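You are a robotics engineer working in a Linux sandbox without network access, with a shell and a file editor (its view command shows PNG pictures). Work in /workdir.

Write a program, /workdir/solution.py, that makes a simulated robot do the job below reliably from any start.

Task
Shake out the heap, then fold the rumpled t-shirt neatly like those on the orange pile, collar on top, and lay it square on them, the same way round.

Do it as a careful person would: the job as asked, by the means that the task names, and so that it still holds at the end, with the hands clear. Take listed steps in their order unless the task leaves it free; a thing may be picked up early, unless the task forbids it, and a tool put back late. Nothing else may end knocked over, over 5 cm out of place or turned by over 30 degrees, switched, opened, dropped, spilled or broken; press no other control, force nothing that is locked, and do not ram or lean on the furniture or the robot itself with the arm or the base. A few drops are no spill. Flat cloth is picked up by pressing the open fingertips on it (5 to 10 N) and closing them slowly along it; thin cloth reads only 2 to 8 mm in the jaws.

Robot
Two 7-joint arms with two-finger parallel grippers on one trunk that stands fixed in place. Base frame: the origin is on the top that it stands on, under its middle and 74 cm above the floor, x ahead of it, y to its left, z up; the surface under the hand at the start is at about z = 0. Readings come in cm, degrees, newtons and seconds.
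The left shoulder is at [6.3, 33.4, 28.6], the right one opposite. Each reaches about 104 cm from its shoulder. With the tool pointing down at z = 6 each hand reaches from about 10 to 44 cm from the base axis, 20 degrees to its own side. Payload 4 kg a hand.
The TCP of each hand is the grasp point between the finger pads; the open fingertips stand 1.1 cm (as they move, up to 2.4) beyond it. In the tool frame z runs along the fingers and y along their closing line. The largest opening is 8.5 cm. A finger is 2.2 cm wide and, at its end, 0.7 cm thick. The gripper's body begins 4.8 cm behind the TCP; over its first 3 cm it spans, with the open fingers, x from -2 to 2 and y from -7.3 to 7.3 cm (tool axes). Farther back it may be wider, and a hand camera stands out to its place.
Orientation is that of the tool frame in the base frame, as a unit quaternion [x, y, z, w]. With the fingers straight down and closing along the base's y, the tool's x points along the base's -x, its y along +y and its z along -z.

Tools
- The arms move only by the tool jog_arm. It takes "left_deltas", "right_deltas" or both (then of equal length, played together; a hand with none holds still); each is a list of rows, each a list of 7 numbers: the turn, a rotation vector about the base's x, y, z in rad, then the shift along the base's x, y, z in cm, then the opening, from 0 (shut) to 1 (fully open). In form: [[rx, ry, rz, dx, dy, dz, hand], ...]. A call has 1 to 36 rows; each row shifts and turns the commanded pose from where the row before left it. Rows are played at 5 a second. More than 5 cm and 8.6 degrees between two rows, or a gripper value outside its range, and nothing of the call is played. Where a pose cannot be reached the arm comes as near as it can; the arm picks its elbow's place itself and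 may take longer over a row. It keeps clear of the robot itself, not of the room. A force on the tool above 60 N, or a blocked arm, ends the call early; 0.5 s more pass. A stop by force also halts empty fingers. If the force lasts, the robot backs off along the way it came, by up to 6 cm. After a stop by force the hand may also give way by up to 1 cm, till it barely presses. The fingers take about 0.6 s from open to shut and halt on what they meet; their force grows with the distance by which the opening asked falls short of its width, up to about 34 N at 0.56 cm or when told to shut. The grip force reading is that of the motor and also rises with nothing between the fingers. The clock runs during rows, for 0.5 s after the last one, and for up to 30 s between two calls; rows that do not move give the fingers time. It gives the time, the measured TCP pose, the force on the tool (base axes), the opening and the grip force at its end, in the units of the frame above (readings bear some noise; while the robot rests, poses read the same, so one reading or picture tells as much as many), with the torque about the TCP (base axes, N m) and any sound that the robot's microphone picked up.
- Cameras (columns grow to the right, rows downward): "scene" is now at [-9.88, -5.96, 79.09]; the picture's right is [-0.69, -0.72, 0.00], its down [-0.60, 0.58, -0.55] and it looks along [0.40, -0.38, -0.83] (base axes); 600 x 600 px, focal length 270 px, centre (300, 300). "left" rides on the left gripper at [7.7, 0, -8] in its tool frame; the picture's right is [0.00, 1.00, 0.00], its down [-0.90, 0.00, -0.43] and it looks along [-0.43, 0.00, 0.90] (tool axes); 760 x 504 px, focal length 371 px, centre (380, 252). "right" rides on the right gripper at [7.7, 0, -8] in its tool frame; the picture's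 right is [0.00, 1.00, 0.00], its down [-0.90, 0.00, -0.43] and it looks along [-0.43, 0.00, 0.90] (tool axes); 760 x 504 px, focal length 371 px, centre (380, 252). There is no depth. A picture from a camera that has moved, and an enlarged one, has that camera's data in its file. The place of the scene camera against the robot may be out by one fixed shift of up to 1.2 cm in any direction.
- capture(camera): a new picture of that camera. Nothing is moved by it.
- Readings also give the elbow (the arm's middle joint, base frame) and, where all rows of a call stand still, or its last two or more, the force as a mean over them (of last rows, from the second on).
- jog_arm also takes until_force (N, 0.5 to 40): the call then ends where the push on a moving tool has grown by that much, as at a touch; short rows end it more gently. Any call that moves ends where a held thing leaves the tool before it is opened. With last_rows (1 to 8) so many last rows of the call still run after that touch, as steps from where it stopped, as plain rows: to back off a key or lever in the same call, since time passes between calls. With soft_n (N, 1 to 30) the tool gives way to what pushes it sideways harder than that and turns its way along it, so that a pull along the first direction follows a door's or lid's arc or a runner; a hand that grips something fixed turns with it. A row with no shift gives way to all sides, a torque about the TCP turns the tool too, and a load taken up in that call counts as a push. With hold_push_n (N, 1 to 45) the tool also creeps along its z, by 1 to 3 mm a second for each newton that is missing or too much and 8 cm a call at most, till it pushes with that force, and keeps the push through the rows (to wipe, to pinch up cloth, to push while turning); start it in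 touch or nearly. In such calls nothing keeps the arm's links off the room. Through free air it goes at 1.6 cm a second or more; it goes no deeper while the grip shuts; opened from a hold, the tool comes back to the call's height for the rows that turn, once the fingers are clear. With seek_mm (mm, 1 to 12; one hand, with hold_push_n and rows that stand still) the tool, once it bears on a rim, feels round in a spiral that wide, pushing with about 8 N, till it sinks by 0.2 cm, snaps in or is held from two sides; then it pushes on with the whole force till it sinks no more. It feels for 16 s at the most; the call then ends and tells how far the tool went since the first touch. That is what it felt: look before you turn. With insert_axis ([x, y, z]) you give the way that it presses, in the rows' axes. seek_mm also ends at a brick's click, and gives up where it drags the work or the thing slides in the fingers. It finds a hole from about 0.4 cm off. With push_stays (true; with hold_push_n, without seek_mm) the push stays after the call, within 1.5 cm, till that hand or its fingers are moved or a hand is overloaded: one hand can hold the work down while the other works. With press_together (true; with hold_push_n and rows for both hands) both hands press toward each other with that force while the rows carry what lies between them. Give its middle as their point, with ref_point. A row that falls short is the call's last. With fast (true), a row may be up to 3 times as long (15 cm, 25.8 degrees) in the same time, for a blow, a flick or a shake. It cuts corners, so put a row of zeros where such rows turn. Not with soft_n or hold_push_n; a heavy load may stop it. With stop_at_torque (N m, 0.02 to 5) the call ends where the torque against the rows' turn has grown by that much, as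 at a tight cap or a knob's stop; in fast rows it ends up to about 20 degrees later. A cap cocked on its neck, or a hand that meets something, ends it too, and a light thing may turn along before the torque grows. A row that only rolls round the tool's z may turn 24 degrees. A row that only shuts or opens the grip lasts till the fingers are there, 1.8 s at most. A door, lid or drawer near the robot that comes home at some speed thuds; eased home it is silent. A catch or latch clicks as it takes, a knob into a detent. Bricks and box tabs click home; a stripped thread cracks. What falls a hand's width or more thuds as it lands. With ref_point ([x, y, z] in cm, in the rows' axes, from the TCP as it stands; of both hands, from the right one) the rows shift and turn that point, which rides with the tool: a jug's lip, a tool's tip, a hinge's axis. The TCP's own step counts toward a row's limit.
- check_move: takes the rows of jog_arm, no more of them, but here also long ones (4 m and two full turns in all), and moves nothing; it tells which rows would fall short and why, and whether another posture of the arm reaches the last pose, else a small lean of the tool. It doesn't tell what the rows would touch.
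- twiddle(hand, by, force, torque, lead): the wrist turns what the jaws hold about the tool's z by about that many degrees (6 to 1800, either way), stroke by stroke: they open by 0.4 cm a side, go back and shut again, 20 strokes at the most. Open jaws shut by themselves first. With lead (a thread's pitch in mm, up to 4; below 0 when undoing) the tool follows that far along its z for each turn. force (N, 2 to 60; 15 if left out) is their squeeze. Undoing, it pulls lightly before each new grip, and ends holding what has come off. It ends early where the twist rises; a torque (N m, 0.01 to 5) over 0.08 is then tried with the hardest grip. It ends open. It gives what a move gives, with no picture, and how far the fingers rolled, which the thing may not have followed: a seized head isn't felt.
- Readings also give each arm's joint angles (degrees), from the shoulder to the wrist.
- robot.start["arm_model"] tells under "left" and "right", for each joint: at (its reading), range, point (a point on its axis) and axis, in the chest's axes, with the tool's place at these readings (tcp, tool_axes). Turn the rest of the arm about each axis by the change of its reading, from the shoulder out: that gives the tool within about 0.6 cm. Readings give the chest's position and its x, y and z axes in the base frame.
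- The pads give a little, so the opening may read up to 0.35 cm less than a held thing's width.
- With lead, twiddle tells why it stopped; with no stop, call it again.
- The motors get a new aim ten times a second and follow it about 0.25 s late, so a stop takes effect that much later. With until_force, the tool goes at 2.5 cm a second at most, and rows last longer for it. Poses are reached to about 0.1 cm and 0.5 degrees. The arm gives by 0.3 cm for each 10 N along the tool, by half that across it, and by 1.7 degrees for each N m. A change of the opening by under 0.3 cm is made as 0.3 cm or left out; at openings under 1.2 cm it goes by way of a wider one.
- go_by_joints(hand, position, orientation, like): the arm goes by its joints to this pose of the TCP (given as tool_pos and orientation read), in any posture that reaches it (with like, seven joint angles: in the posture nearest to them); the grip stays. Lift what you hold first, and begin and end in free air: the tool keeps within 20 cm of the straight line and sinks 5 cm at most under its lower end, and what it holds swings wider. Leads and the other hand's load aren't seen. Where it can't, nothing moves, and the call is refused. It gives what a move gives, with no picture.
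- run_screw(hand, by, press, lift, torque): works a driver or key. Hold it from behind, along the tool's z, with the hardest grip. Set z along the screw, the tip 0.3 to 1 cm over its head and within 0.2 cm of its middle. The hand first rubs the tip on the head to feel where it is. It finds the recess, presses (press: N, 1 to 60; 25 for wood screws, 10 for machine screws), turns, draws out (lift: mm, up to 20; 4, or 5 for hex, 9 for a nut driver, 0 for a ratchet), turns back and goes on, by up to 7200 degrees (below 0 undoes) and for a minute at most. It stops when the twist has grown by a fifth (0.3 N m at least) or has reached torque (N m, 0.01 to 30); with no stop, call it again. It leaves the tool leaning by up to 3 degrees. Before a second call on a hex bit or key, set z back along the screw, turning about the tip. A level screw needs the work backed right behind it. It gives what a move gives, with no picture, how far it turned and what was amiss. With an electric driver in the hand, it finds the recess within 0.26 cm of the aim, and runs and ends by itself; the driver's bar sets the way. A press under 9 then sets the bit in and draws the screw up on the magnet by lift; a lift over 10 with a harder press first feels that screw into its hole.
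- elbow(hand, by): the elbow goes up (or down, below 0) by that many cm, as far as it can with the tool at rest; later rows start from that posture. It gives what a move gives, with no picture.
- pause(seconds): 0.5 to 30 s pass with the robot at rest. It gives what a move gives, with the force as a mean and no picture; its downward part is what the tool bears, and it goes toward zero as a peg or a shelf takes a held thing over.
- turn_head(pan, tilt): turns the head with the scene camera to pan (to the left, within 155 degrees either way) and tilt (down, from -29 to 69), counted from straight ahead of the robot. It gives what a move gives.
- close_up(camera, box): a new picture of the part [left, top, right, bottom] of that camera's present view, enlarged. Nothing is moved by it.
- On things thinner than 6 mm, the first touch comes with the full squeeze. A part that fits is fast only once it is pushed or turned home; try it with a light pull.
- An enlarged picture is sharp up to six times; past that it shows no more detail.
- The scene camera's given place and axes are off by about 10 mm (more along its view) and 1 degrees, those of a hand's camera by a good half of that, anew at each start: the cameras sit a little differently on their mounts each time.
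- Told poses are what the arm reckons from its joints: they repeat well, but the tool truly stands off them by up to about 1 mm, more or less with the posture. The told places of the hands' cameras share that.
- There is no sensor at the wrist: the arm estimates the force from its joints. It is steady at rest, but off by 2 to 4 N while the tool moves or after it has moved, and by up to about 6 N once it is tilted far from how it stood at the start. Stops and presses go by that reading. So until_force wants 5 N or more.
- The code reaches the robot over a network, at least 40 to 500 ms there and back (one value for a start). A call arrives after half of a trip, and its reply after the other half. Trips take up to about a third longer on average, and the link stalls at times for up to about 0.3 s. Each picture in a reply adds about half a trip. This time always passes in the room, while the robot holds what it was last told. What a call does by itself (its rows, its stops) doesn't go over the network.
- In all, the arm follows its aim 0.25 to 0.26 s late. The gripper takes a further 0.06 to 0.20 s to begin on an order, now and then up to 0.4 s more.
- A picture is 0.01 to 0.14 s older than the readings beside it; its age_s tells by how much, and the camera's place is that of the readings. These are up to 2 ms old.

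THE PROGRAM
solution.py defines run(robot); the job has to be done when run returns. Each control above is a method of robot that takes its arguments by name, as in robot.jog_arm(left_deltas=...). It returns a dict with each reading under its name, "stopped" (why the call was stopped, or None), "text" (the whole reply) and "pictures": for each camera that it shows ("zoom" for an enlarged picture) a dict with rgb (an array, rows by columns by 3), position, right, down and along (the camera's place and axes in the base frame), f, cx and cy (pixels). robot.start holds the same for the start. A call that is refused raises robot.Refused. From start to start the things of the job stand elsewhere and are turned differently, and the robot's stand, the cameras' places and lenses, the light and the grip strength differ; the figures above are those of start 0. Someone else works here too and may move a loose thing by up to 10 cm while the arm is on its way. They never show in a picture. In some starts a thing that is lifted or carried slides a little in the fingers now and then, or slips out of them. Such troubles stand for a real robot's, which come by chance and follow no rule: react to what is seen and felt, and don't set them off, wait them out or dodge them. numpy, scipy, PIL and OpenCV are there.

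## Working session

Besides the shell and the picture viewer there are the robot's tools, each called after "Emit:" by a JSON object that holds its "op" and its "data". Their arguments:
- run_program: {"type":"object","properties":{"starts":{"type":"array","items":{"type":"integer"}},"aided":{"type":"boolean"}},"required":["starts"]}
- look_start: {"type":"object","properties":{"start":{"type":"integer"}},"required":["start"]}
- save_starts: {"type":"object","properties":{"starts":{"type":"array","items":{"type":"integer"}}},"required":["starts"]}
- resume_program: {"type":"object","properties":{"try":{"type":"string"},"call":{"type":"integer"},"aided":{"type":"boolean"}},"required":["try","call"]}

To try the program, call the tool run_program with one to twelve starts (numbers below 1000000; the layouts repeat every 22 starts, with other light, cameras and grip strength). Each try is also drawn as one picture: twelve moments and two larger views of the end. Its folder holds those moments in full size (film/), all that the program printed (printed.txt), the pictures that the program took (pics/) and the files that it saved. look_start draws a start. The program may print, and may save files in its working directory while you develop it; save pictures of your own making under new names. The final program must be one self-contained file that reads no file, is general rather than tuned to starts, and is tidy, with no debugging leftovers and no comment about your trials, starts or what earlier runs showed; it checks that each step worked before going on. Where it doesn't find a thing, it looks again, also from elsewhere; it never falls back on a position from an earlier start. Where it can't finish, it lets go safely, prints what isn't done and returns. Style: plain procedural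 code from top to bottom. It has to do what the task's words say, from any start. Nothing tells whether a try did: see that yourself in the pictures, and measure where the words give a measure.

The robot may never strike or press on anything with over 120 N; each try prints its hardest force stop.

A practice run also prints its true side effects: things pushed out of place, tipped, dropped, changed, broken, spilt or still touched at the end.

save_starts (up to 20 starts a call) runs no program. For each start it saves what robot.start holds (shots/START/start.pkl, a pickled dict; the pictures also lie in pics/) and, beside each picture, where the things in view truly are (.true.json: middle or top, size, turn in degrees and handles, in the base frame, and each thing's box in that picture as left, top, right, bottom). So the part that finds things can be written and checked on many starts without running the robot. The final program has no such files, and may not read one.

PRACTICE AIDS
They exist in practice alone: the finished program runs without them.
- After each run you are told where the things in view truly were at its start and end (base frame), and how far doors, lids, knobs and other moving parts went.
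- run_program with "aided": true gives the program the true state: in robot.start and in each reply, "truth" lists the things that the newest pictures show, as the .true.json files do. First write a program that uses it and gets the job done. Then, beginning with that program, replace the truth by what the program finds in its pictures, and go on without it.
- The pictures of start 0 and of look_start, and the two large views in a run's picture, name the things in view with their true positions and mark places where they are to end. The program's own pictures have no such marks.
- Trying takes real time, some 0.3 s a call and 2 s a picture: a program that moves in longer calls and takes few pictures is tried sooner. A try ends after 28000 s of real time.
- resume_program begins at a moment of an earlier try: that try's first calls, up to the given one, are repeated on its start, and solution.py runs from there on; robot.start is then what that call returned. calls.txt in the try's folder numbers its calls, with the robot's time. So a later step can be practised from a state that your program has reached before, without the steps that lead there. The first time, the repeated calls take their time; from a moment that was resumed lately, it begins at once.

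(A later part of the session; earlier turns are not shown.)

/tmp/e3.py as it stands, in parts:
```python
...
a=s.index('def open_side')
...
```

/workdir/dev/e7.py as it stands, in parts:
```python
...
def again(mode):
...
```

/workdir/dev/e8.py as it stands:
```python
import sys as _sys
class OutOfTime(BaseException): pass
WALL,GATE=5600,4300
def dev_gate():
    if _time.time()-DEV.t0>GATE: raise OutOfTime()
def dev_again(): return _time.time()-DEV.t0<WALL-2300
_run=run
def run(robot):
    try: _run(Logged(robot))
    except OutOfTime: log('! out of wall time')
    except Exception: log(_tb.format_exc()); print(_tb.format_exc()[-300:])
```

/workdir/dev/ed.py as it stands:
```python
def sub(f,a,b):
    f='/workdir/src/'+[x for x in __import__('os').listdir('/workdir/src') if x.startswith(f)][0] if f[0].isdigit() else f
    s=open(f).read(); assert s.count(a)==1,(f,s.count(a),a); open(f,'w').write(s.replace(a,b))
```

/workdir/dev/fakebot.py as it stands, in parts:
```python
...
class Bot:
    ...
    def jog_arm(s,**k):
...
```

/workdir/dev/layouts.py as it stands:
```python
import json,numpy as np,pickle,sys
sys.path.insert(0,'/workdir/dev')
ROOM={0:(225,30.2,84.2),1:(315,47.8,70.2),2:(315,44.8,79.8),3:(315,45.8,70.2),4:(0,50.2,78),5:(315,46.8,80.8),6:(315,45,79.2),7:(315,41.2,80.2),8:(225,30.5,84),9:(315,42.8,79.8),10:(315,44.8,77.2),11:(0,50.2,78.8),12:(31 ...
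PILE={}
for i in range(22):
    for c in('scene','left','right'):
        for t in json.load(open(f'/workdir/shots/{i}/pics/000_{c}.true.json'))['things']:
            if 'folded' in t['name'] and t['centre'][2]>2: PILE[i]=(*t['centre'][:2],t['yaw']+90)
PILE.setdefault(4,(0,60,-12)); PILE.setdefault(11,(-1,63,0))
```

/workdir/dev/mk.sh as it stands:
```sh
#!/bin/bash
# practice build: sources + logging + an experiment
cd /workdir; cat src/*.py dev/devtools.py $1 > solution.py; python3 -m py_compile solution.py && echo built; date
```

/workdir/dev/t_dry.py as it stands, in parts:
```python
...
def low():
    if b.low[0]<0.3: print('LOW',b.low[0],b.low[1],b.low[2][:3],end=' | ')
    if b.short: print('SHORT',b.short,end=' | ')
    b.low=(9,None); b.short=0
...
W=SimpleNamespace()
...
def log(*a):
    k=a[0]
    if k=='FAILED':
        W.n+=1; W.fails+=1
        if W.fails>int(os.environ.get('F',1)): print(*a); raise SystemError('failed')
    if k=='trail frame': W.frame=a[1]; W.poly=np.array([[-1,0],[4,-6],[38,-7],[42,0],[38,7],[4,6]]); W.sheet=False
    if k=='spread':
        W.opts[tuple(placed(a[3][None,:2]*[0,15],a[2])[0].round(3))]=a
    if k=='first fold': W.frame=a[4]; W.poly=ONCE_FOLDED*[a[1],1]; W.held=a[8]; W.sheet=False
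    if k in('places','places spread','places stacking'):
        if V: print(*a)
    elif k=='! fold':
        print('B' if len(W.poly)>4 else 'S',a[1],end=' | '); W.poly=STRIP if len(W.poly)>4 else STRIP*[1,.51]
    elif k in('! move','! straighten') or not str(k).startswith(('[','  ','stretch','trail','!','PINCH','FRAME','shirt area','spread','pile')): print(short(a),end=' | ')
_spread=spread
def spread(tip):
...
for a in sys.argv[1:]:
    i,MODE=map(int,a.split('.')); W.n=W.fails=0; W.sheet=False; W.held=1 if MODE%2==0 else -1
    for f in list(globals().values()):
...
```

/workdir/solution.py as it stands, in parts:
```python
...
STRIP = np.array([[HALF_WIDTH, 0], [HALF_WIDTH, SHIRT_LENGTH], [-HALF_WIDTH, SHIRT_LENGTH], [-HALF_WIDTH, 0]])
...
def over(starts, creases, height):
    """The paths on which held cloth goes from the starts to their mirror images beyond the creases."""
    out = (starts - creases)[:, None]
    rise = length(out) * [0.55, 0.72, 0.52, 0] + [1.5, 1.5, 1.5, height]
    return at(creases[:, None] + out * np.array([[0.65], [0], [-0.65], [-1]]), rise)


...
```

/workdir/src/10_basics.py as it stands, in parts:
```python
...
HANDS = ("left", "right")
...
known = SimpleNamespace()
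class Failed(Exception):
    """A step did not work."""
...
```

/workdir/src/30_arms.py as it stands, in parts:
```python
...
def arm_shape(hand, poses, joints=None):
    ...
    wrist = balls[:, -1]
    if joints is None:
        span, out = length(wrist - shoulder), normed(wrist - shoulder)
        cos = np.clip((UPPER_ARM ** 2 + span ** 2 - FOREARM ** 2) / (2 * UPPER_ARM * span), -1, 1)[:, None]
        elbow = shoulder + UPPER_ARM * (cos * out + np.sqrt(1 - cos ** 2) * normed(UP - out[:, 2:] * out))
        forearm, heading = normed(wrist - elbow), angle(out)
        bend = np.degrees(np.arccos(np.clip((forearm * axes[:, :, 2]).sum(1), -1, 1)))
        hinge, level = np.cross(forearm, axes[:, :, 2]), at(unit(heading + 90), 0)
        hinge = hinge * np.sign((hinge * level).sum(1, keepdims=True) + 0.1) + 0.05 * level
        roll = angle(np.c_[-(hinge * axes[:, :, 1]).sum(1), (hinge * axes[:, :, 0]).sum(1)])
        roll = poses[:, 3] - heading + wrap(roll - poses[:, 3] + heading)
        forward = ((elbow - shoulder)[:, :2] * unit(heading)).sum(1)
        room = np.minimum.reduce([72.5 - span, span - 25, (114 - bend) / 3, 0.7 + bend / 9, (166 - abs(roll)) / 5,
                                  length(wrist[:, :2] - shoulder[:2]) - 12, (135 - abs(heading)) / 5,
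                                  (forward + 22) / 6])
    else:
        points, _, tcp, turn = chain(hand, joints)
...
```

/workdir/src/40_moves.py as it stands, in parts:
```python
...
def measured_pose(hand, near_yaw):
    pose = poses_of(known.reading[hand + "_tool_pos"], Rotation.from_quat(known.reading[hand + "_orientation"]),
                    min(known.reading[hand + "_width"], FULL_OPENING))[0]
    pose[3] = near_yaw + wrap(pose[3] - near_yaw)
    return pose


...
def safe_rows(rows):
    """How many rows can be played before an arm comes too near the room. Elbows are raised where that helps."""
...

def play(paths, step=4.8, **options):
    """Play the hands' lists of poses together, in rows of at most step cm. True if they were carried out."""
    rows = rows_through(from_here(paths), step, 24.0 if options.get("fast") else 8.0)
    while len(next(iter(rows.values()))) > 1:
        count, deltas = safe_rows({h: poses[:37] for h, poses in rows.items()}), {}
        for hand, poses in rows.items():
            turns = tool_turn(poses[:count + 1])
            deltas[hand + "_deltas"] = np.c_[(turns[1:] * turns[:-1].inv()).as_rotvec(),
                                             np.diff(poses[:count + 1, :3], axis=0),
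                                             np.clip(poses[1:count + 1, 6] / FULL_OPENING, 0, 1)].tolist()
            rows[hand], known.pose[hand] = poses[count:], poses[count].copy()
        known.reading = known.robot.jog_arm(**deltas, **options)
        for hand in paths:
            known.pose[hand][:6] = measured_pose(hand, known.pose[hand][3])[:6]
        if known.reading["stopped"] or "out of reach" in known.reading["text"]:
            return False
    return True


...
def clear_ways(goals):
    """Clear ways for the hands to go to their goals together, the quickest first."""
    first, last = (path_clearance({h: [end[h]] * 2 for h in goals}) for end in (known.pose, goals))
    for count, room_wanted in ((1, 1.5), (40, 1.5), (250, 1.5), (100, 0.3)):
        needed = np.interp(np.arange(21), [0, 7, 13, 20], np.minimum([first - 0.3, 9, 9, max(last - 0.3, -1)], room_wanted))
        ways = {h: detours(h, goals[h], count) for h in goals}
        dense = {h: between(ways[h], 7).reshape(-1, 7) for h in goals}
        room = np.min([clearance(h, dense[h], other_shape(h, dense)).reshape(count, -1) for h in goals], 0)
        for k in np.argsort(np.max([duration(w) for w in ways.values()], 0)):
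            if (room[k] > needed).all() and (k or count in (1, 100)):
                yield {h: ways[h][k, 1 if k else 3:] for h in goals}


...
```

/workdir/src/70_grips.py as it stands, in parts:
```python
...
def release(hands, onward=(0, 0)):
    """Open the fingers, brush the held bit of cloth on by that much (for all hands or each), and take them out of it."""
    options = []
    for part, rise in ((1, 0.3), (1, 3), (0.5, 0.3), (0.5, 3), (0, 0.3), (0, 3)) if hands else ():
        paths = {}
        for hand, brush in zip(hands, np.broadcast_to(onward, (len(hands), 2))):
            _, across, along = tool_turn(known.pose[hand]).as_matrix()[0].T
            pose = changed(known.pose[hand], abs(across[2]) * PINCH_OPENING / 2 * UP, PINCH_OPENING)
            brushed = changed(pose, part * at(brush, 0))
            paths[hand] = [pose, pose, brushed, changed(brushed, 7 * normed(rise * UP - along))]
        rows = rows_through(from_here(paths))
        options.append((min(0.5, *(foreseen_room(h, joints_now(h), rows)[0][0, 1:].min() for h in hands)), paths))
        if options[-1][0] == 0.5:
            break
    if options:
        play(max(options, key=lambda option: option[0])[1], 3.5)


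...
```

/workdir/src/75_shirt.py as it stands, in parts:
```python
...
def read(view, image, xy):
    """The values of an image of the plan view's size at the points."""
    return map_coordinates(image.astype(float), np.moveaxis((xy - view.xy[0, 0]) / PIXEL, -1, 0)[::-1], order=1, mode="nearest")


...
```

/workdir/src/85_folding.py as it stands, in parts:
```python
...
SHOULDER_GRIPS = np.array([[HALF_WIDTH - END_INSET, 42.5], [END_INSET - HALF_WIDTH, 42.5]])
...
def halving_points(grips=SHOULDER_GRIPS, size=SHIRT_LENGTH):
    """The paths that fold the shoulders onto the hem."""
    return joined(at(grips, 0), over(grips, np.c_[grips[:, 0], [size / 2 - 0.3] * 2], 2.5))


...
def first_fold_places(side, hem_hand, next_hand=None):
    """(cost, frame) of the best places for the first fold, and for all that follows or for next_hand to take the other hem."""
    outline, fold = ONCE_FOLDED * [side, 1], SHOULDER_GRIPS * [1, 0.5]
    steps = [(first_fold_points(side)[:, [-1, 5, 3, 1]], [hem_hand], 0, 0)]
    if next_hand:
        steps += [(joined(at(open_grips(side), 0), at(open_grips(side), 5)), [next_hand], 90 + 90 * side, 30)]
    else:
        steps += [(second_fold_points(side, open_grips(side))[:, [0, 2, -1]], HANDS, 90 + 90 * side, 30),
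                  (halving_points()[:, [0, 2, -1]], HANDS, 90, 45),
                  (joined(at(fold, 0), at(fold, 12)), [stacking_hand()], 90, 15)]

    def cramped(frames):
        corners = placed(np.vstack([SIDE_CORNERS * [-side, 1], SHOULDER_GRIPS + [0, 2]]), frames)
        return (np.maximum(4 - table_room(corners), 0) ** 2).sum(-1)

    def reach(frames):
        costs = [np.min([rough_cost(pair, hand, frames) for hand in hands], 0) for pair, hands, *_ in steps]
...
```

```bash
cd /workdir; cat > /tmp/e.py <<'E'
exec(open('/workdir/dev/ed.py').read())
sub('40','''((1, 1.5), (40, 1.5), (250, 1.5), (100, 0.3)):''','''((1, 1.5), (40, 1.5), (250, 1.5), (8, -99)):''')
sub('40','''count in (1, 100))''','''count < 10)''')
sub('30','''+ 0.1) + 0.05 * level''','''+ 0.1) + 0.2 * level''')
sub('85','''(halving_points()[:, [0, 2, -1]], HANDS, 90, 45)''','''(halving_points(SHOULDER_GRIPS + [0, 2])[:, [0, 2, -1]], HANDS, 90, 45)''')
E
python3 /tmp/e.py; bash dev/mk.sh dev/e8.py; T=1 F=0 python3 dev/t_dry.py 17.1 2>&1 | cut -c1-250 | sed "s/'//g" | tail -32
```

```text
built
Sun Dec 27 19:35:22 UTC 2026
    [fold_first_side, carry, follow] 12 l[  35.   39.   52. -138.    7.    7.    0.] j[ -5.   1.  73. 104.] c3.9 r[  5.  20.  57.  31. -30.  30.   0.] j[ 60. -17.  54.  86.] c3.9
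    [fold_first_side, settle, follow] 4 l[  35.   39.   52. -138.    7.    7.    0.] j[ -5.   1.  73. 104.] c3.9 r[  5.  20.  57.  31. -30.  30.   0.] j[ 60. -17.  54.  86.] c3.9
    [fold_and_stack, fold_first_side, follow] 23 l[  60.    3.    6. -126.   30.  -30.    0.] j[  5. -24. 110. -15.] c2.5 r[ 35. -22.  11.  31.  21. -21.   0.] j[ 56.   6. 135.  36.] c2.5
    [fold_and_stack, fold_first_side, follow] 14 l[  56.   10.    3. -119.   30.  -30.    0.] j[ -6. -27. 122. -24.] c2.3 r[23.  0.  4. 31.  7. -7.  0.] j[ 65.  -8. 117.  34.] c4.0
    [fold_and_stack, fold_first_side, release] 5 l[  52.   16.   11. -119.   30.  -30.    4.] j[-22. -37. 131. -18.] c3.5 r[20.  4. 11. 31.  7. -7.  4.] j[ 67. -12. 108.  49.] c2.9
    [travel, <genexpr>, went] 13 l[ 45.  26.  22. -90.   0.   0.   4.] j[  1. -12. 102.  60.] c4.7 r[ 32. -11.  36.  40.   0.  -0.   4.] j[40.  1. 93. 83.] c3.5take 20 | 
    [travel, <genexpr>, went] 15 l[47. 29. 10. 30.  1. -1.  4.] j[ 16.  15. 112.  40.] c2.5 r[ 13.  20.  10.  15. -28.  -9.   4.] j[66. -6. 65. 79.] c2.5
    [hang_by_side, take_side, pinch] 2 l[47. 29.  3. 30.  1. -1.  4.] j[ 13.  11. 115.  28.] c2.7 r[ 13.  20.   3.  15. -28.  -9.   4.] j[66. -6. 67. 72.] c2.7
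    [hang_by_side, take_side, pinch] 14 l[48. 27.  3. 30.  1. -1.  0.] j[ 15.  12. 113.  29.] c3.3 r[ 14.  18.   3.  15. -28.  -9.   0.] j[65. -6. 71. 70.] c3.0
    [take_side, carry, follow] 8 l[47. 27. 28. 30. 10. -0.  0.] j[ 28.  23. 103.  58.] c3.2 r[ 13.  17.  33.  15. -17.  10.   0.] j[66. -6. 76. 77.] c3.2
    [take_side, carry, follow] 12 l[45. 26. 48. 95. 10. -0.  0.] j[36. 28. 71. 95.] c5.4 r[39. -9. 57. 80. 17. 10.  0.] j[ 44.   6.  56. 100.] c4.3
    [fold_and_stack, fold_first_side, follow] 1 l[45. 26. 48. 95. 10. -0.  0.] j[35. 28. 71. 94.] c6.9 r[39. -9. 57. 80. 17. 10.  0.] j[ 44.   6.  56. 101.] c5.3
    [fold_first_side, shake, follow] 4 l[45. 26. 48. 95. 10. -0.  0.] j[36. 29. 71. 94.] c6.9 r[39. -9. 57. 80. 17. 10.  0.] j[ 44.   7.  56. 101.] c5.3
    [fold_first_side, settle, follow] 4 l[45. 26. 48. 95. 10. -0.  0.] j[36. 29. 71. 94.] c6.9 r[39. -9. 57. 80. 17. 10.  0.] j[ 44.   7.  56. 101.] c5.3Z-1l 131 [ 57.  14. 110.] True | 
    [fold_first_side, carry, follow] 2 l[45. 26. 50. 95. 10. -0.  0.] j[35. 29. 66. 99.] c5.8 r[39. -9. 57. 80. 17. 10.  0.] j[ 44.   7.  56. 101.] c5.3
    [fold_first_side, carry, follow] 14 l[40. 41. 52. 35. 10.  0.  0.] j[ 18.  35.  68. 102.] c3.3 r[  7.  27.  56.  20. -22.  67.   0.] j[ 63. -10.  94.  36.] c1.9
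    [fold_first_side, settle, follow] 4 l[40. 41. 52. 35. 10.  0.  0.] j[ 18.  35.  68. 102.] c3.3 r[  7.  27.  56.  20. -22.  67.   0.] j[ 63. -10.  94.  36.] c1.9
    [fold_and_stack, fold_first_side, follow] 23 l[ 59.   0.   6.  35.  39. -16.   0.] j[ 33.  -5. 113. -23.] c1.9 r[ 30. -20.  11.  20.   0.   0.   0.] j[ 38.  12. 134.  30.] c2.1
    [fold_and_stack, fold_first_side, follow] 15 l[ 56.   8.   4.  35.  39. -16.   0.] j[ 20. -12. 125. -36.] c2.5 r[22.  4.  4. 20.  0.  0.  0.] j[ 71.   6. 114.  29.] c3.3
    [fold_and_stack, fold_first_side, release] 5 l[ 51.  13.  11.  35.  39. -16.   4.] j[ 15. -14. 136. -32.] c2.9 r[20.  8. 11. 20.  0.  0.  4.] j[ 75.   8. 106.  44.] c1.5
    [travel, <genexpr>, went] 10 l[45. 40. 22. 10.  0. -0.  4.] j[-39. -40. 101.  62.] c3.6 r[ 32. -11.  36.  40.  -0.   0.   4.] j[50. 11. 93. 83.] c4.9B 12 | 
    [travel, <genexpr>, went] 19 l[50. 28. 10. 20.  1. -2.  4.] j[-16. -31. 105.  45.] c4.6 r[  16.   21.   10. -175.  -29.   -4.    4.] j[ 55. -26.  64.  75.] c4.2
    [fold_second_side, fold_over, pinch] 3 l[50. 28.  3. 20.  1. -2.  4.] j[-12. -25. 108.  34.] c3.9 r[  16.   25.    3. -175.  -29.   -4.    4.] j[ 58. -25.  54.  74.] c2.2
    [fold_second_side, fold_over, pinch] 14 l[50. 27.  3. 20.  1. -2.  0.] j[-10. -25. 106.  35.] c3.9 r[  16.   24.    3. -175.  -29.   -4.    0.] j[ 57. -25.  59.  71.] c2.2
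    [fold_second_side, fold_over, follow] 16 l[53. 16.  4. 20.  0. -0.  0.] j[  4. -25.  93.  45.] c5.2 r[  23.   -2.    4. -175.   -7.    7.    0.] j[ 37. -21. 125.  20.] c4.1
    [fold_second_side, fold_over, release] 5 l[55. 13. 11. 20.  0. -0.  4.] j[  6. -28.  85.  57.] c8.2 r[  25.   -6.   11. -175.   -7.    7.    4.] j[ 23. -28. 125.  34.] c3.4
    [travel, <genexpr>, went] 9 l[ 45.  26.  22. -10.  -0.  -0.   4.] j[-22. -44. 101.  62.] c9 r[ 32. -11.  36. 120.   0.   0.   4.] j[ 25. -16.  92.  83.] c4.5S 224 | 
    [travel, <genexpr>, went] 25 l[ 16.   7.  10. 155. -14.  10.   4.] j[ 14. -83. 120.  71.] c4.3 r[ 22. -11.  10. 140. -11.  15.   4.] j[ 15. -23. 137.  26.] c2.5
    [fold_in_half, fold_over, pinch] 2 l[ 13.   4.   6. 155. -14.  10.   4.] j[ 66.  -2. 121.  41.] c0.3 r[ 18. -11.   6. 140. -11.  15.   4.] j[ -3. -52. 142.   9.] c-11.9Trying again: an arm would come too near something.
FAILED an arm would come too near something [fold_in_half, fold_over, pinch, play, safe_rows]
    EXC SystemError: failed [(fold_and_stack, 1967), (retried, 1923), (log, 35)]
cpu 34.7 sim 165.7 resets 7
```

```bash
cd /workdir; cat > /tmp/e.py <<'E'
exec(open('/workdir/dev/ed.py').read())
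T='/workdir/dev/t_dry.py'
sub(T,'''print('B' if len(W.poly)>4 else 'S',a[1],end=' | '); W.poly=STRIP if len(W.poly)>4 else STRIP*[1,.51]''','''print('B' if len(W.poly)>4 else 'S',a[1],end=' | ')''')
sub(T,'''_spread=spread''','''_fo=fold_over
def fold_over(*a):
    _fo(*a); W.poly=STRIP if len(W.poly)>4 else STRIP*[1,.51]
_spread=spread''')
sub(T,'''W.frame=a[4]; W.poly=ONCE''','''W.frame=a[4]+W.rng.normal(0,1,3)*[1,1,2]; W.poly=ONCE''')
sub(T,'''W.n=W.fails=0; W.sheet=False;''','''W.n=W.fails=0; W.rng=np.random.default_rng(i*4+MODE); W.sheet=False;''')
sub(T,"if b.low[0]<0.3:","if b.low[0]<-1.5:")
sub(T,"os.environ.get('F',1)","os.environ.get('F',2)")
E
python3 /tmp/e.py; cat > dev/dry.sh <<'E'
#!/bin/bash
# dry.sh "A LIST" "B LIST": two dry runs side by side
cd /workdir; export OMP_NUM_THREADS=1; cp solution.py /tmp/sol_dry.py
(timeout ${TO:-570} python3 dev/t_dry.py $1 > /tmp/a.txt 2>&1) & timeout ${TO:-570} python3 dev/t_dry.py $2 > /tmp/b.txt 2>&1; wait
cat /tmp/a.txt /tmp/b.txt | grep -v -e ^cpu -e EXC.Sys | sed "s/The shirt lies.*//; s/'//g; s/Trying again.*//; s/Starting over.*//; s/  */ /g" | tr '\n' ' ' | sed 's/\([0-9]*\.[0-3]: \)/\n\1/g' | cut -c1-420
E
rm -rf /tmp/cache; bash dev/mk.sh dev/e8.py; bash dev/dry.sh "17.0 17.1 2.0 2.1 7.0 7.1 6.0 6.1 12.0 12.1" "19.0 19.1 15.0 15.1 16.0 16.1 21.0 21.1 9.0 9.1"
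```

```text
built
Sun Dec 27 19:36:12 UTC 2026

17.0: spread 27+35 sw22 rr | take 13 | Z-1l 110 [ 62. 24. 126.] True | B 9 | S 31 | ! move 27 | DONE  
17.1: spread 27+35 sw22 rr | take 13 | Z-1l 175 [ 56. 15. 120.] False | take 18 | Z-1l 109 [ 62. 24. 126.] True | B 13 | S 51 | LOW -1.9 right [ 30. -11. 3.] | ! move 57 | DONE  
2.0: spread 29+30 sw22 ll | take 19 | Z1r 242 [57. 6. 70.] False | take 32 | Z1r 217 [57. 6. 70.] True | LOW -2.1 right [ 38. -21. 49.] | B 18 | LOW -1.8 left [14. -8. 3.] | S 102 | LOW -4.2 right [11. 9. 3.] | ! move 14 | DONE  
2.1: spread 29+23 sw22 ll | take 19 | Z1r 167 [57. 6. 70.] True | B 10 | S 50 | ! move 25 | DONE  
7.0: spread 23+26 sw0 rr | take 13 | Z-1r 206 [ 34. -13. 20.] True | B 12 | S 31 | ! move 122 | DONE  
7.1: spread 23+26 sw0 rr | take 13 | Z1r 137 [54. -0. 46.] True | B 14 | S 28 | ! move 36 |  FAILED an arm would come too near something [lay_on_pile, carry, follow, play, safe_rows] | Letting go where the hands are: an arm would come too near something. ! move 36 |  FAILED an arm would come too near something [lay_on_pile, carry, follow, play, safe_rows] | Letting go where the hands are: an arm would come too near s
6.0: LOW -1.7 left [26. -8. 14.] | spread 21+20 sw22 rr | take 13 | Z-1l 142 [ 64. 23. 120.] True | B 13 | S 242 | ! move 610 | DONE  
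6.1: LOW -1.7 left [26. -8. 14.] | spread 21+20 sw22 rr | take 13 | Z1l 114 [59. 8. 70.] True | LOW -2.9 right [31. 40. 10.] | B 9 | S 44 | ! move 18 | DONE  
12.0: spread 33+30 sw22 ll | take 18 | Z1l 217 [ 11. 12. 250.] False | take 21 | Z1r 178 [55. -2. 60.] True | B 18 | S 34 | ! move 23 | DONE  
19.0: spread 33+29 sw0 rr | take 11 | Z1r 367 [ 9. 7. 260.] False | take inf | spread 33+29 sw0 rr | take 11 | Z1r 210 [56. -1. 60.] True | B 12 | S 50 | ! move 13 | DONE  
19.1: spread 33+29 sw0 rr | take 11 | Z1r 210 [56. -1. 60.] True | B 90 | LOW -4.0 left [ 14. -10. 3.] | S 217 |  FAILED an arm would come too near something [fold_in_half, fold_over, fold_over, release, play, safe_rows] | ! straighten | LOW -15.0 right [49. -9. 10.] | SHORT 7.3 | S 217 |  FAILED an arm would come too near something [fold_in_half, fold_over, fold_over, release, play, safe_rows] | ! straighten | LOW -
15.0: spread 30+26 sw22 ll | take 18 | Z-1l 205 [58. 10. 96.] True | B 12 | S 61 | ! move 20 | DONE  
15.1: spread 30+26 sw22 ll | take 18 | Z1l 131 [ 14. 25. 210.] True | B 9 | S 48 | ! move 82 | DONE  
16.0: spread 22+27 sw22 rr | take 15 | Z-1l 120 [ 64. 25. 120.] True | B 11 | S 63 | ! move 19 | DONE  
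16.1: spread 22+27 sw22 rr | take 15 | Z1l 111 [57. 8. 70.] True | LOW -4.9 right [30. 39. 10.] | B 11 | S 72 | ! move 20 | DONE  
21.0: spread 24+24 sw0 rr | take 10 | Z1r 254 [ 10. 8. 260.] False | take 16 | Z1r 186 [56. -1. 60.] True | B 45 | S 37 | ! move 14 | DONE  
21.1: spread 24+24 sw0 rr | take 10 | Z1r 157 [56. -1. 60.] True | B 29 | S 36 | ! move 13 | DONE  
```

```bash
cd /workdir; (T=1 F=0 C=30 python3 dev/t_dry.py 7.1 2>&1 | cut -c1-250 | sed "s/'//g" | tail -36 > /tmp/a.txt) & T=1 F=0 python3 dev/t_dry.py 19.1 2>&1 | cut -c1-250 | sed "s/'//g" | tail -12 > /tmp/b.txt; wait; cat /tmp/a.txt /tmp/b.txt
```

```text
    [fold_over, fold_over, follow] 23 l[ 57.   8.   5.  61.  11. -28.   0.] j[ -3. -23. 103.  16.] c3.1 r[ 46.  -3.   5.  16.  10. -17.   0.] j[57. 14. 91. 49.] c2.6
    [fold_over, fold_over, release] 5 l[ 57.  10.  12.  61.  11. -28.   4.] j[ -2. -20. 101.  27.] c1.6 r[ 46.  -3.  12.  16.  10. -17.   4.] j[57. 14. 87. 59.] c0.8
    [travel, <genexpr>, went] 11 l[ 43.  42.  37. 132.  -7.   7.   8.] j[ 5. 17. 82. 92.] c6.0
    [travel, <genexpr>, went] 6 l[ 41.  53.  22. 110.  -0.   0.   4.] j[-16.  18. 103.  60.] c6.8 r[40.  8. 34. -4. 10. -0.  8.] j[63. 14. 68. 80.] c3.9
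  carry 36 [fold_and_stack, retried, lay_on_pile, plan_stacking]
      left [  45.   20.    2. -119.   -0.   -0.] 3.2 3.7
      left [  45.   20.    7. -119.   -0.   -0.] 3.1 4.5
      left [  45.   20.   19. -119.   -0.   -0.] 3.1 6.2
      left [  47.   28.   29. -114.   -0.   -0.] 3.5 5.6
      left [  51.   38.   32. -109.   -0.   -0.] 3.9 6.0
      left [  54.   47.   32. -104.    0.   10.] 3.6 5.2
      left [  54.   47.   29. -104.    0.   10.] 3.6 5.2
      left [  52.   48.   25. -104.    0.   10.] 3.8 5.9
      left [  42.   53.   18. -104.   -0.   -0.] 5.2 5.4
      left [  37.   56.   12. -104.   -0.   -0.] 5.1 5.1
      left [  34.   58.    9. -104.   -0.   -0.] 2.5 4.2
      right [32.  7.  2. 61. 19. 35.] 3.1 3.1
      right [32.  7.  7. 61. 16. 39.] 2.8 2.8
      right [32.  7. 19. 61. 16. 39.] 2.5 2.5
      right [36. 14. 29. 66. 16. 39.] 2.7 2.7
      right [41. 23. 32. 71. 16. 39.] 3.7 3.7
      right [45. 31. 32. 76. 16. 39.] 3.6 4.6
      right [45. 31. 29. 76. 16. 39.] 3.6 4.1
      right [44. 32. 25. 76.  0. 55.] 3.8 3.8
      right [34. 37. 17. 76.  0. 55.] 3.7 3.7
      right [29. 40. 11. 76.  0. 55.] 3.5 3.5
      right [27. 42.  9. 76.  0. 42.] 2.4 2.4
! move 36 | 
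    [travel, <genexpr>, went] 29 l[  43.   21.   10. -119.    6.   -6.    4.] j[-13. -36. 121.  30.] c3.0 r[31.  8. 10. 61. 25. 29.  4.] j[ 80.  19. 136. -23.] c1.7
    [retried, lay_on_pile, pinch] 2 l[  43.   21.    3. -119.    6.   -6.    4.] j[ -3. -24. 124.  17.] c3.0 r[31.  8.  3. 61. 25. 29.  4.] j[ 62.  -4. 136. -40.] c3.0
    [retried, lay_on_pile, pinch] 14 l[  44.   20.    3. -119.    6.   -6.    0.] j[ -3. -25. 121.  19.] c3.0 r[32.  7.  3. 61. 25. 29.  0.] j[ 59.  -4. 137. -40.] c3.0
    [lay_on_pile, carry, follow] 6 l[  45.   20.   19. -119.    0.   -0.    0.] j[-10. -40. 103.  57.] c3.1 r[32.  7. 19. 61. 16. 39.  0.] j[ 23. -30. 133. -10.] c0.4
    [lay_on_pile, carry, follow] 1 l[  45.   22.   21. -118.    0.   -0.    0.] j[-14. -41. 101.  61.] c3.2 r[33.  9. 21. 62. 16. 39.  0.] j[ 24. -31. 127.  -4.] c0.9Trying again: an arm would come too near something.
FAILED an arm would come too near something [lay_on_pile, carry, follow, play, safe_rows]
    EXC SystemError: failed [(fold_and_stack, 1968), (retried, 1923), (log, 35)]
cpu 27.6 sim 150.9 resets 8
    [fold_over, fold_over, follow] 15 l[ 24.  16.   4. -10.  -0.  10.   0.] j[ 71.  26. 137.  23.] c-2.0 r[ 53.  -3.   4. 125.  11. -28.   0.] j[45. -4. 70. 69.] c0.4
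    [fold_over, fold_over, release] 5 l[ 25.  18.  11. -10.  -0.  10.   4.] j[ 76.  38. 134.  38.] c2.1 r[ 53.   3.  11. 125.  11. -28.   4.] j[49. -5. 54. 84.] c2.1
    [travel, <genexpr>, went] 8 l[36. 33. 22. -0. -0.  0.  4.] j[ 48.  53. 120.  57.] c2.1 r[ 32. -11.  36. 120.  -0.   0.   4.] j[ 26. -15.  92.  83.] c2.1LOW -4.0 left [ 14. -10.   3.] | S 217 | 
    [travel, <genexpr>, went] 8 l[ 24.  26.  10.  35. -20. -19.   4.] j[ 29.  48. 136.  59.] c3.5 r[ 15.  10.  10. 110.  -9.  35.   4.] j[ 71.  13. 136.  33.] c3.3
    [fold_over, fold_over, pinch] 3 l[ 20.  26.   3.  35. -20. -19.   4.] j[  5.  16. 145.  34.] c1.3 r[ 12.   7.   3. 110.  -9.  35.   4.] j[ 86.  31. 145.  58.] c-5.3
    [fold_over, fold_over, pinch] 14 l[ 21.  25.   3.  35. -20. -19.   0.] j[  8.  16. 143.  35.] c1.3 r[ 14.   8.   3. 110.  -9.  35.   0.] j[ 83.  31. 142.  57.] c-5.3
    [fold_over, fold_over, follow] 14 l[ 44.  14.  18.  35. -10. -17.   0.] j[ 29.  23. 101.  65.] c1.9 r[ 36.  -2.  17. 110.  21.  24.   0.] j[ 80.  43. 135.  15.] c-1.0
    [fold_over, fold_over, follow] 9 l[ 58.   7.   5.  35. -10. -17.   0.] j[26. 20. 72. 67.] c2.7 r[ 49.  -9.   4. 110.  39.  16.   0.] j[ 83.  84. 138.  74.] c-9.9
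    [fold_over, fold_over, release] 2 l[ 58.   7.   5.  35. -10. -17.   4.] j[26. 20. 71. 67.] c2.7 r[ 49.  -9.   6. 110.  39.  16.   4.] j[ 83.  85. 138.  74.] c-1.8Trying again: an arm would come too near something.
FAILED an arm would come too near something [fold_in_half, fold_over, fold_over, release, play, safe_rows]
    EXC SystemError: failed [(fold_and_stack, 1967), (retried, 1923), (log, 35)]
cpu 26.3 sim 131.7 resets 6
```

```bash
cd /workdir; cat > /tmp/e.py <<'E'
exec(open('/workdir/dev/ed.py').read())
sub('40','''def play(paths, step=4.8, **options):
    """Play the hands' lists of poses together, in rows of at most step cm. True if they were carried out."""
''','''def play(paths, step=4.8, checked=False, **options):
    """Play the hands' lists of poses together, in rows of at most step cm. True if they were carried out.

    Unless the paths have been checked for room already, that is done here.
    """
''')
sub('40','''        count, deltas = safe_rows({h: poses[:37] for h, poses in rows.items()}), {}
''','''        ahead, deltas = {h: poses[:37] for h, poses in rows.items()}, {}
        count = len(next(iter(ahead.values()))) - 1 if checked else safe_rows(ahead)
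''')
sub('40','''        known.reading = known.robot.jog_arm(**deltas, **options)
        for hand in paths:
''','''        try:
            known.reading = known.robot.jog_arm(**deltas, **options)
        except known.robot.Refused as why:
            known.pose.update({h: measured_pose(h, known.pose[h][3]) for h in paths})
            raise Failed(f"a move was refused ({why})")
        for hand in paths:
''')
sub('70','''key=lambda option: option[0])[1], 3.5)''','''key=lambda option: option[0])[1], 3.5, checked=True)''')
E
python3 /tmp/e.py; bash dev/mk.sh dev/e8.py; bash dev/dry.sh "19.1 0.0" "8.1 13.0"
```

```text
built
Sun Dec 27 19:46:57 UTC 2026

19.1: spread 33+29 sw0 rr | take 11 | Z1r 210 [56. -1. 60.] True | B 90 | LOW -4.0 left [ 14. -10. 3.] | S 217 | ! straighten | LOW -11.5 right [ 49. -12. 16.] | SHORT 5.8 | ! move 14 | DONE  
0.0: spread 33+29 sw0 ll | take 25 | Z-1r 101 [ 15. -27. 334.] True | B 8 | S 15 | ! move 17 | DONE  
8.1: spread 25+30 sw22 rl | take 28 | Z-1r 146 [ 15. -28. 330.] False | take 30 | Z-1r 92 [ 18. -28. 340.] True | B 7 | S 53 | ! move 23 | DONE  
13.0: spread 15+28 sw0 rr | take 10 | Z-1r 148 [ 47. -13. 50.] True | B 11 | S 42 | ! move 42 | DONE  
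```

```bash
cd /workdir; cat > /tmp/e.py <<'E'
exec(open('/workdir/dev/ed.py').read())
sub('40','''known.pose.update({h: measured_pose(h, known.pose[h][3]) for h in paths})''','''known.pose.update({h: poses[0].copy() for h, poses in ahead.items()})''')
E
python3 /tmp/e.py; bash dev/mk.sh dev/e8.py; mkdir -p dev/v17; cp src/*.py dev/v17/; grep -n "def \|^[A-Z_, ]* = " src/*.py | sed 's/.*def \([a-z_]*\).*/\1/' | sort | uniq -d; python3 -m pyflakes solution.py 2>&1 | head
```

```text
built
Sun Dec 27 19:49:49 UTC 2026
misfit
plans
reach
python3.13: No module named pyflakes
```

Emit:
{"op": "run_program", "data": {"starts": [1,2,3,5,6,7,9,13,16,17,19,8], "aided": true}}

```text
start 1: the program ran to its end; ended at 732 s after 146 calls; force stops 8, the hardest at 66 N; side effects: club pile was pushed out of place; picture: runs/017_start1/film.png
truly, at the start (base frame, cm): orange club t-shirt middle [52.2, 8.1, 3.5], its own corners (two of the hem, then the upper outer ends) [[46.7, 14.0, 0.2], [53.4, 10.0, 0.1], [46.4, -0.1, 0.1], [53.0, 17.5, 0.3]], the middle of its top edge [55.1, -2.1, 0.2], 17% lying open; folded orange t-shirt middle [32.7, 38.8, 3.1], turned -131.0 degrees; folded orange t-shirt middle [34.1, 38.5, 1.0], turned -133.0 degrees
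truly, at the end (base frame, cm): orange club t-shirt middle [27.6, 4.9, 1.0], its own corners (two of the hem, then the upper outer ends) [[39.9, 11.3, 0.8], [29.8, 29.2, 1.6], [50.1, 4.3, 0.8], [16.5, -8.7, 3.1]], the middle of its top edge [29.0, -13.1, 0.2], 55% lying open; folded orange t-shirt middle [42.1, 34.6, 3.1], turned -114.0 degrees; folded orange t-shirt middle [41.6, 36.3, 1.0], turned -114.0 degrees
Trying again: the fingers did not shut on cloth.
Trying again: a hand was held up with the shirt in it.
Starting over: the fingers did not shut on cloth.
Trying again: the fingers did not shut on cloth.
Trying again: the fingers did not shut on cloth.
Starting over: the fingers did not shut on cloth.
Trying again: the fingers did not shut on cloth.
Trying again: the fingers did not shut on cloth.
Starting over: the fingers did not shut on cloth.
Trying again: the fingers did not shut on cloth.
Trying again: the fingers did not shut on cloth.
Starting over: the fingers did not shut on cloth.
Trying again: the fingers did not shut on cloth.
Trying again: the shirt slipped from the fingers.

start 2: the program ran to its end; ended at 460 s after 177 calls; force stops 0; side effects: none; picture: runs/017_start2/film.png
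truly, at the start (base frame, cm): orange club t-shirt middle [57.6, 15.0, 3.5], its own corners (two of the hem, then the upper outer ends) [[51.5, 20.2, 0.2], [58.6, 17.1, 0.1], [52.9, 6.1, 0.1], [57.2, 24.4, 0.3]], the middle of its top edge [61.8, 5.2, 0.2], 17% lying open; folded orange t-shirt middle [37.1, 38.1, 3.1], turned -140.0 degrees; folded orange t-shirt middle [37.7, 37.3, 1.0], turned -142.0 degrees
truly, at the end (base frame, cm): orange club t-shirt middle [36.5, 38.3, 5.4], its own corners (two of the hem, then the upper outer ends) [[48.0, 31.3, 4.0], [36.2, 22.0, 5.7], [35.4, 38.5, 4.6], [37.2, 32.9, 6.2]], the middle of its top edge [42.4, 29.4, 6.0], 28% lying open; folded orange t-shirt middle [37.1, 38.1, 3.1], turned -140.0 degrees; folded orange t-shirt middle [37.7, 37.3, 1.0], turned -142.0 degrees
Starting over: the first fold is not neat.
The shirt lies folded on the pile.

start 3: the program ran to its end; ended at 463 s after 143 calls; force stops 1, the hardest at 60 N; side effects: none; picture: runs/017_start3/film.png
truly, at the start (base frame, cm): orange club t-shirt middle [53.3, 9.1, 3.5], its own corners (two of the hem, then the upper outer ends) [[49.1, 16.0, 0.2], [54.9, 10.8, 0.1], [46.2, 2.1, 0.1], [55.8, 18.2, 0.3]], the middle of its top edge [54.3, -1.4, 0.2], 17% lying open; folded orange t-shirt middle [34.2, 40.8, 3.1], turned -130.0 degrees; folded orange t-shirt middle [35.7, 40.5, 1.0], turned -132.0 degrees
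truly, at the end (base frame, cm): orange club t-shirt middle [28.2, 6.3, 0.9], its own corners (two of the hem, then the upper outer ends) [[28.8, 29.9, 1.5], [28.2, 24.5, 0.3], [15.2, -6.4, 0.5], [48.6, -2.1, 1.2]], the middle of its top edge [22.6, -12.3, 0.2], 57% lying open; folded orange t-shirt middle [35.7, 43.7, 3.1], turned -130.0 degrees; folded orange t-shirt middle [36.7, 42.6, 1.0], turned -132.0 degrees
Trying again: the shirt slipped from the fingers.
Trying again: a hand was held up with the shirt in it.

start 5: the program ran to its end; ended at 467 s after 192 calls; force stops 0; side effects: none; picture: runs/017_start5/film.png
truly, at the start (base frame, cm): orange club t-shirt middle [56.9, 15.3, 3.5], its own corners (two of the hem, then the upper outer ends) [[52.3, 21.9, 0.2], [58.4, 17.0, 0.1], [50.0, 8.0, 0.1], [59.0, 24.5, 0.3]], the middle of its top edge [58.3, 4.7, 0.2], 17% lying open; folded orange t-shirt middle [39.1, 48.3, 3.1], turned -134.0 degrees; folded orange t-shirt middle [40.0, 48.0, 1.0], turned -137.0 degrees
truly, at the end (base frame, cm): orange club t-shirt middle [39.7, 47.9, 5.5], its own corners (two of the hem, then the upper outer ends) [[54.0, 45.9, 4.6], [42.6, 36.6, 4.3], [44.9, 42.2, 5.4], [42.2, 43.2, 6.5]], the middle of its top edge [47.5, 40.4, 4.3], 29% lying open; folded orange t-shirt middle [39.1, 48.3, 3.1], turned -134.0 degrees; folded orange t-shirt middle [40.0, 48.0, 1.0], turned -137.0 degrees
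Trying again: the fingers did not shut on cloth.
Trying again: the fingers did not shut on cloth.
Starting over: the first fold is not neat.
Starting over: the first fold is not neat.
Starting over: the shirt does not lie neatly and square on the pile.

start 6: the program ran to its end; ended at 348 s after 148 calls; force stops 0; side effects: none; picture: runs/017_start6/film.png
truly, at the start (base frame, cm): orange club t-shirt middle [54.9, 16.0, 3.5], its own corners (two of the hem, then the upper outer ends) [[51.4, 23.2, 0.2], [56.7, 17.5, 0.1], [47.1, 9.8, 0.1], [58.4, 24.8, 0.3]], the middle of its top edge [54.8, 5.4, 0.2], 17% lying open; folded orange t-shirt middle [38.2, 43.5, 3.1], turned -159.0 degrees; folded orange t-shirt middle [39.2, 43.1, 1.0], turned -162.0 degrees
truly, at the end (base frame, cm): orange club t-shirt middle [43.4, 3.2, 0.6], its own corners (two of the hem, then the upper outer ends) [[34.2, 11.9, 0.2], [29.0, -15.0, 1.1], [20.1, 8.0, 0.2], [72.0, 14.2, 1.0]], the middle of its top edge [45.2, 20.5, 0.3], 61% lying open; folded orange t-shirt middle [39.2, 43.1, 1.0], turned -162.0 degrees; folded orange t-shirt middle [38.2, 43.5, 3.1], turned -159.0 degrees
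Starting over: the first fold is not neat.
Starting over: the first fold is not neat.

start 7: the program ran to its end; ended at 364 s after 141 calls; force stops 0; side effects: none; picture: runs/017_start7/film.png
truly, at the start (base frame, cm): orange club t-shirt middle [62.7, 23.1, 3.5], its own corners (two of the hem, then the upper outer ends) [[57.7, 29.5, 0.2], [64.1, 25.0, 0.1], [56.3, 15.4, 0.1], [64.2, 32.5, 0.3]], the middle of its top edge [64.8, 12.7, 0.2], 18% lying open; folded orange t-shirt middle [38.9, 46.0, 3.1], turned -119.0 degrees; folded orange t-shirt middle [40.6, 46.3, 1.0], turned -121.0 degrees
truly, at the end (base frame, cm): orange club t-shirt middle [31.6, 20.1, 0.6], its own corners (two of the hem, then the upper outer ends) [[43.6, -4.2, 0.5], [52.4, 11.5, 1.5], [19.2, 25.6, 2.2], [11.9, 7.4, 1.3]], the middle of its top edge [17.1, 34.8, 0.2], 70% lying open; folded orange t-shirt middle [38.9, 46.0, 3.1], turned -119.0 degrees; folded orange t-shirt middle [40.6, 46.3, 1.0], turned -121.0 degrees
Trying again: the fingers did not shut on cloth.
Trying again: the fingers did not shut on cloth.
Starting over: the fingers did not shut on cloth.
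Starting over: the first fold is not neat.

start 9: the program ran to its end; ended at 362 s after 134 calls; force stops 0; side effects: none; picture: runs/017_start9/film.png
truly, at the start (base frame, cm): orange club t-shirt middle [62.4, 25.8, 3.5], its own corners (two of the hem, then the upper outer ends) [[56.7, 31.5, 0.2], [63.6, 27.8, 0.1], [56.9, 17.4, 0.1], [62.8, 35.3, 0.3]], the middle of its top edge [65.7, 15.8, 0.2], 17% lying open; folded orange t-shirt middle [33.6, 43.2, 3.1], turned -130.0 degrees; folded orange t-shirt middle [35.0, 42.9, 1.0], turned -133.0 degrees
truly, at the end (base frame, cm): orange club t-shirt middle [32.9, 44.0, 5.5], its own corners (two of the hem, then the upper outer ends) [[46.8, 39.6, 6.0], [35.2, 33.5, 8.0], [37.6, 42.6, 4.6], [33.9, 39.6, 5.2]], the middle of its top edge [39.4, 35.3, 6.5], 28% lying open; folded orange t-shirt middle [33.6, 43.2, 3.1], turned -130.0 degrees; folded orange t-shirt middle [35.0, 42.9, 1.0], turned -133.0 degrees
Trying again: the fingers did not shut on cloth.
Starting over: the first fold is not neat.
The shirt lies folded on the pile.

start 13: the program ran to its end; ended at 415 s after 146 calls; force stops 0; side effects: none; picture: runs/017_start13/film.png
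truly, at the start (base frame, cm): orange club t-shirt middle [65.5, 22.8, 3.5], its own corners (two of the hem, then the upper outer ends) [[62.1, 30.2, 0.2], [67.3, 24.3, 0.1], [57.4, 16.8, 0.1], [69.1, 31.5, 0.3]], the middle of its top edge [65.1, 12.2, 0.2], 17% lying open; folded orange t-shirt middle [42.2, 43.3, 3.1], turned -122.0 degrees; folded orange t-shirt middle [43.9, 43.5, 1.0], turned -125.0 degrees
truly, at the end (base frame, cm): orange club t-shirt middle [40.2, 19.8, 0.9], its own corners (two of the hem, then the upper outer ends) [[62.7, 13.2, 1.7], [57.5, 3.1, 2.0], [32.7, 28.8, 3.2], [30.3, 22.9, 0.5]], the middle of its top edge [21.7, 29.1, 0.2], 48% lying open; folded orange t-shirt middle [42.2, 43.3, 3.1], turned -122.0 degrees; folded orange t-shirt middle [43.9, 43.5, 1.0], turned -125.0 degrees
Starting over: the first fold is not neat.
Starting over: the first fold is not neat.
Starting over: the folded sides are not straight.

start 16: the program ran to its end; ended at 503 s after 206 calls; force stops 0; side effects: none; picture: runs/017_start16/film.png
truly, at the start (base frame, cm): orange club t-shirt middle [62.0, 23.9, 3.5], its own corners (two of the hem, then the upper outer ends) [[55.4, 28.6, 0.2], [62.9, 26.1, 0.1], [58.2, 14.7, 0.1], [60.8, 33.3, 0.3]], the middle of its top edge [67.0, 14.6, 0.2], 17% lying open; folded orange t-shirt middle [35.2, 44.5, 3.1], turned -154.0 degrees; folded orange t-shirt middle [36.0, 43.9, 1.0], turned -156.0 degrees
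truly, at the end (base frame, cm): orange club t-shirt middle [35.2, 44.5, 5.5], its own corners (two of the hem, then the upper outer ends) [[42.9, 36.6, 4.7], [36.5, 33.9, 4.8], [39.2, 41.4, 4.8], [37.0, 39.0, 6.2]], the middle of its top edge [39.2, 34.0, 4.5], 28% lying open; folded orange t-shirt middle [35.2, 44.5, 3.1], turned -154.0 degrees; folded orange t-shirt middle [36.0, 43.9, 1.0], turned -156.0 degrees
Trying again: the fingers did not shut on cloth.
Trying again: the fingers did not shut on cloth.
Starting over: the first fold is not neat.
The shirt lies folded on the pile.

start 17: the program ran to its end; ended at 545 s after 130 calls; force stops 4, the hardest at 60 N; side effects: club pile was pushed out of place; picture: runs/017_start17/film.png
truly, at the start (base frame, cm): orange club t-shirt middle [53.7, 12.6, 3.5], its own corners (two of the hem, then the upper outer ends) [[47.5, 17.8, 0.2], [54.7, 14.6, 0.1], [48.9, 3.7, 0.1], [53.3, 22.0, 0.3]], the middle of its top edge [57.7, 2.8, 0.2], 17% lying open; folded orange t-shirt middle [31.6, 39.7, 3.1], turned -138.0 degrees; folded orange t-shirt middle [32.3, 39.1, 1.0], turned -141.0 degrees
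truly, at the end (base frame, cm): orange club t-shirt middle [40.3, 13.3, 1.1], its own corners (two of the hem, then the upper outer ends) [[45.7, 13.1, 1.5], [49.8, -7.8, 0.2], [31.2, 21.5, 3.5], [49.6, 35.4, 0.2]], the middle of its top edge [28.5, 22.1, 0.8], 47% lying open; folded orange t-shirt middle [30.5, 38.2, 3.2], turned -115.0 degrees; folded orange t-shirt middle [30.5, 34.2, 1.0], turned -123.0 degrees
Starting over: the first fold is not neat.
Trying again: the fingers did not shut on cloth.
Trying again: the fingers did not shut on cloth.
Starting over: the fingers did not shut on cloth.
Trying again: the fingers did not shut on cloth.
Trying again: the fingers did not shut on cloth.
Starting over: the fingers did not shut on cloth.
Trying again: the fingers did not shut on cloth.
Trying again: the fingers did not shut on cloth.

start 19: the program ran to its end; ended at 354 s after 136 calls; force stops 0; side effects: none; picture: runs/017_start19/film.png
truly, at the start (base frame, cm): orange club t-shirt middle [62.9, 27.3, 3.5], its own corners (two of the hem, then the upper outer ends) [[58.5, 34.1, 0.2], [64.4, 29.0, 0.1], [55.8, 20.2, 0.1], [65.3, 36.5, 0.3]], the middle of its top edge [64.0, 16.8, 0.2], 17% lying open; folded orange t-shirt middle [35.3, 35.9, 3.1], turned -146.0 degrees; folded orange t-shirt middle [35.8, 35.0, 1.0], turned -149.0 degrees
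truly, at the end (base frame, cm): orange club t-shirt middle [46.5, 2.6, 0.6], its own corners (two of the hem, then the upper outer ends) [[36.7, 8.9, 1.3], [30.1, -20.8, 0.7], [24.2, 8.9, 0.9], [72.0, 14.0, 1.2]], the middle of its top edge [49.1, 20.7, 0.2], 60% lying open; folded orange t-shirt middle [35.8, 35.0, 1.0], turned -149.0 degrees; folded orange t-shirt middle [35.3, 35.9, 3.1], turned -146.0 degrees
Starting over: a hand was held up with the shirt in it.
Letting go where the hands are: an arm would come too near something.

start 8: the program ran to its end; ended at 419 s after 178 calls; force stops 0; side effects: none; picture: runs/017_start8/film.png
truly, at the start (base frame, cm): orange club t-shirt middle [32.1, -58.3, 3.5], its own corners (two of the hem, then the upper outer ends) [[37.8, -52.6, 0.2], [34.1, -59.4, 0.1], [23.7, -52.8, 0.1], [41.5, -58.7, 0.3]], the middle of its top edge [22.0, -61.5, 0.2], 17% lying open; folded orange t-shirt middle [54.9, -25.0, 3.1], turned 114.0 degrees; folded orange t-shirt middle [54.3, -25.8, 1.0], turned 111.0 degrees
truly, at the end (base frame, cm): orange club t-shirt middle [30.9, -0.6, 1.0], its own corners (two of the hem, then the upper outer ends) [[38.5, -7.7, 3.1], [34.4, -24.3, 0.9], [53.0, -4.6, 0.1], [12.8, 18.5, 1.8]], the middle of its top edge [34.4, 15.2, 0.2], 62% lying open; folded orange t-shirt middle [54.9, -25.0, 3.1], turned 114.0 degrees; folded orange t-shirt middle [54.3, -25.8, 1.0], turned 111.0 degrees
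Starting over: the first fold is not neat.
```

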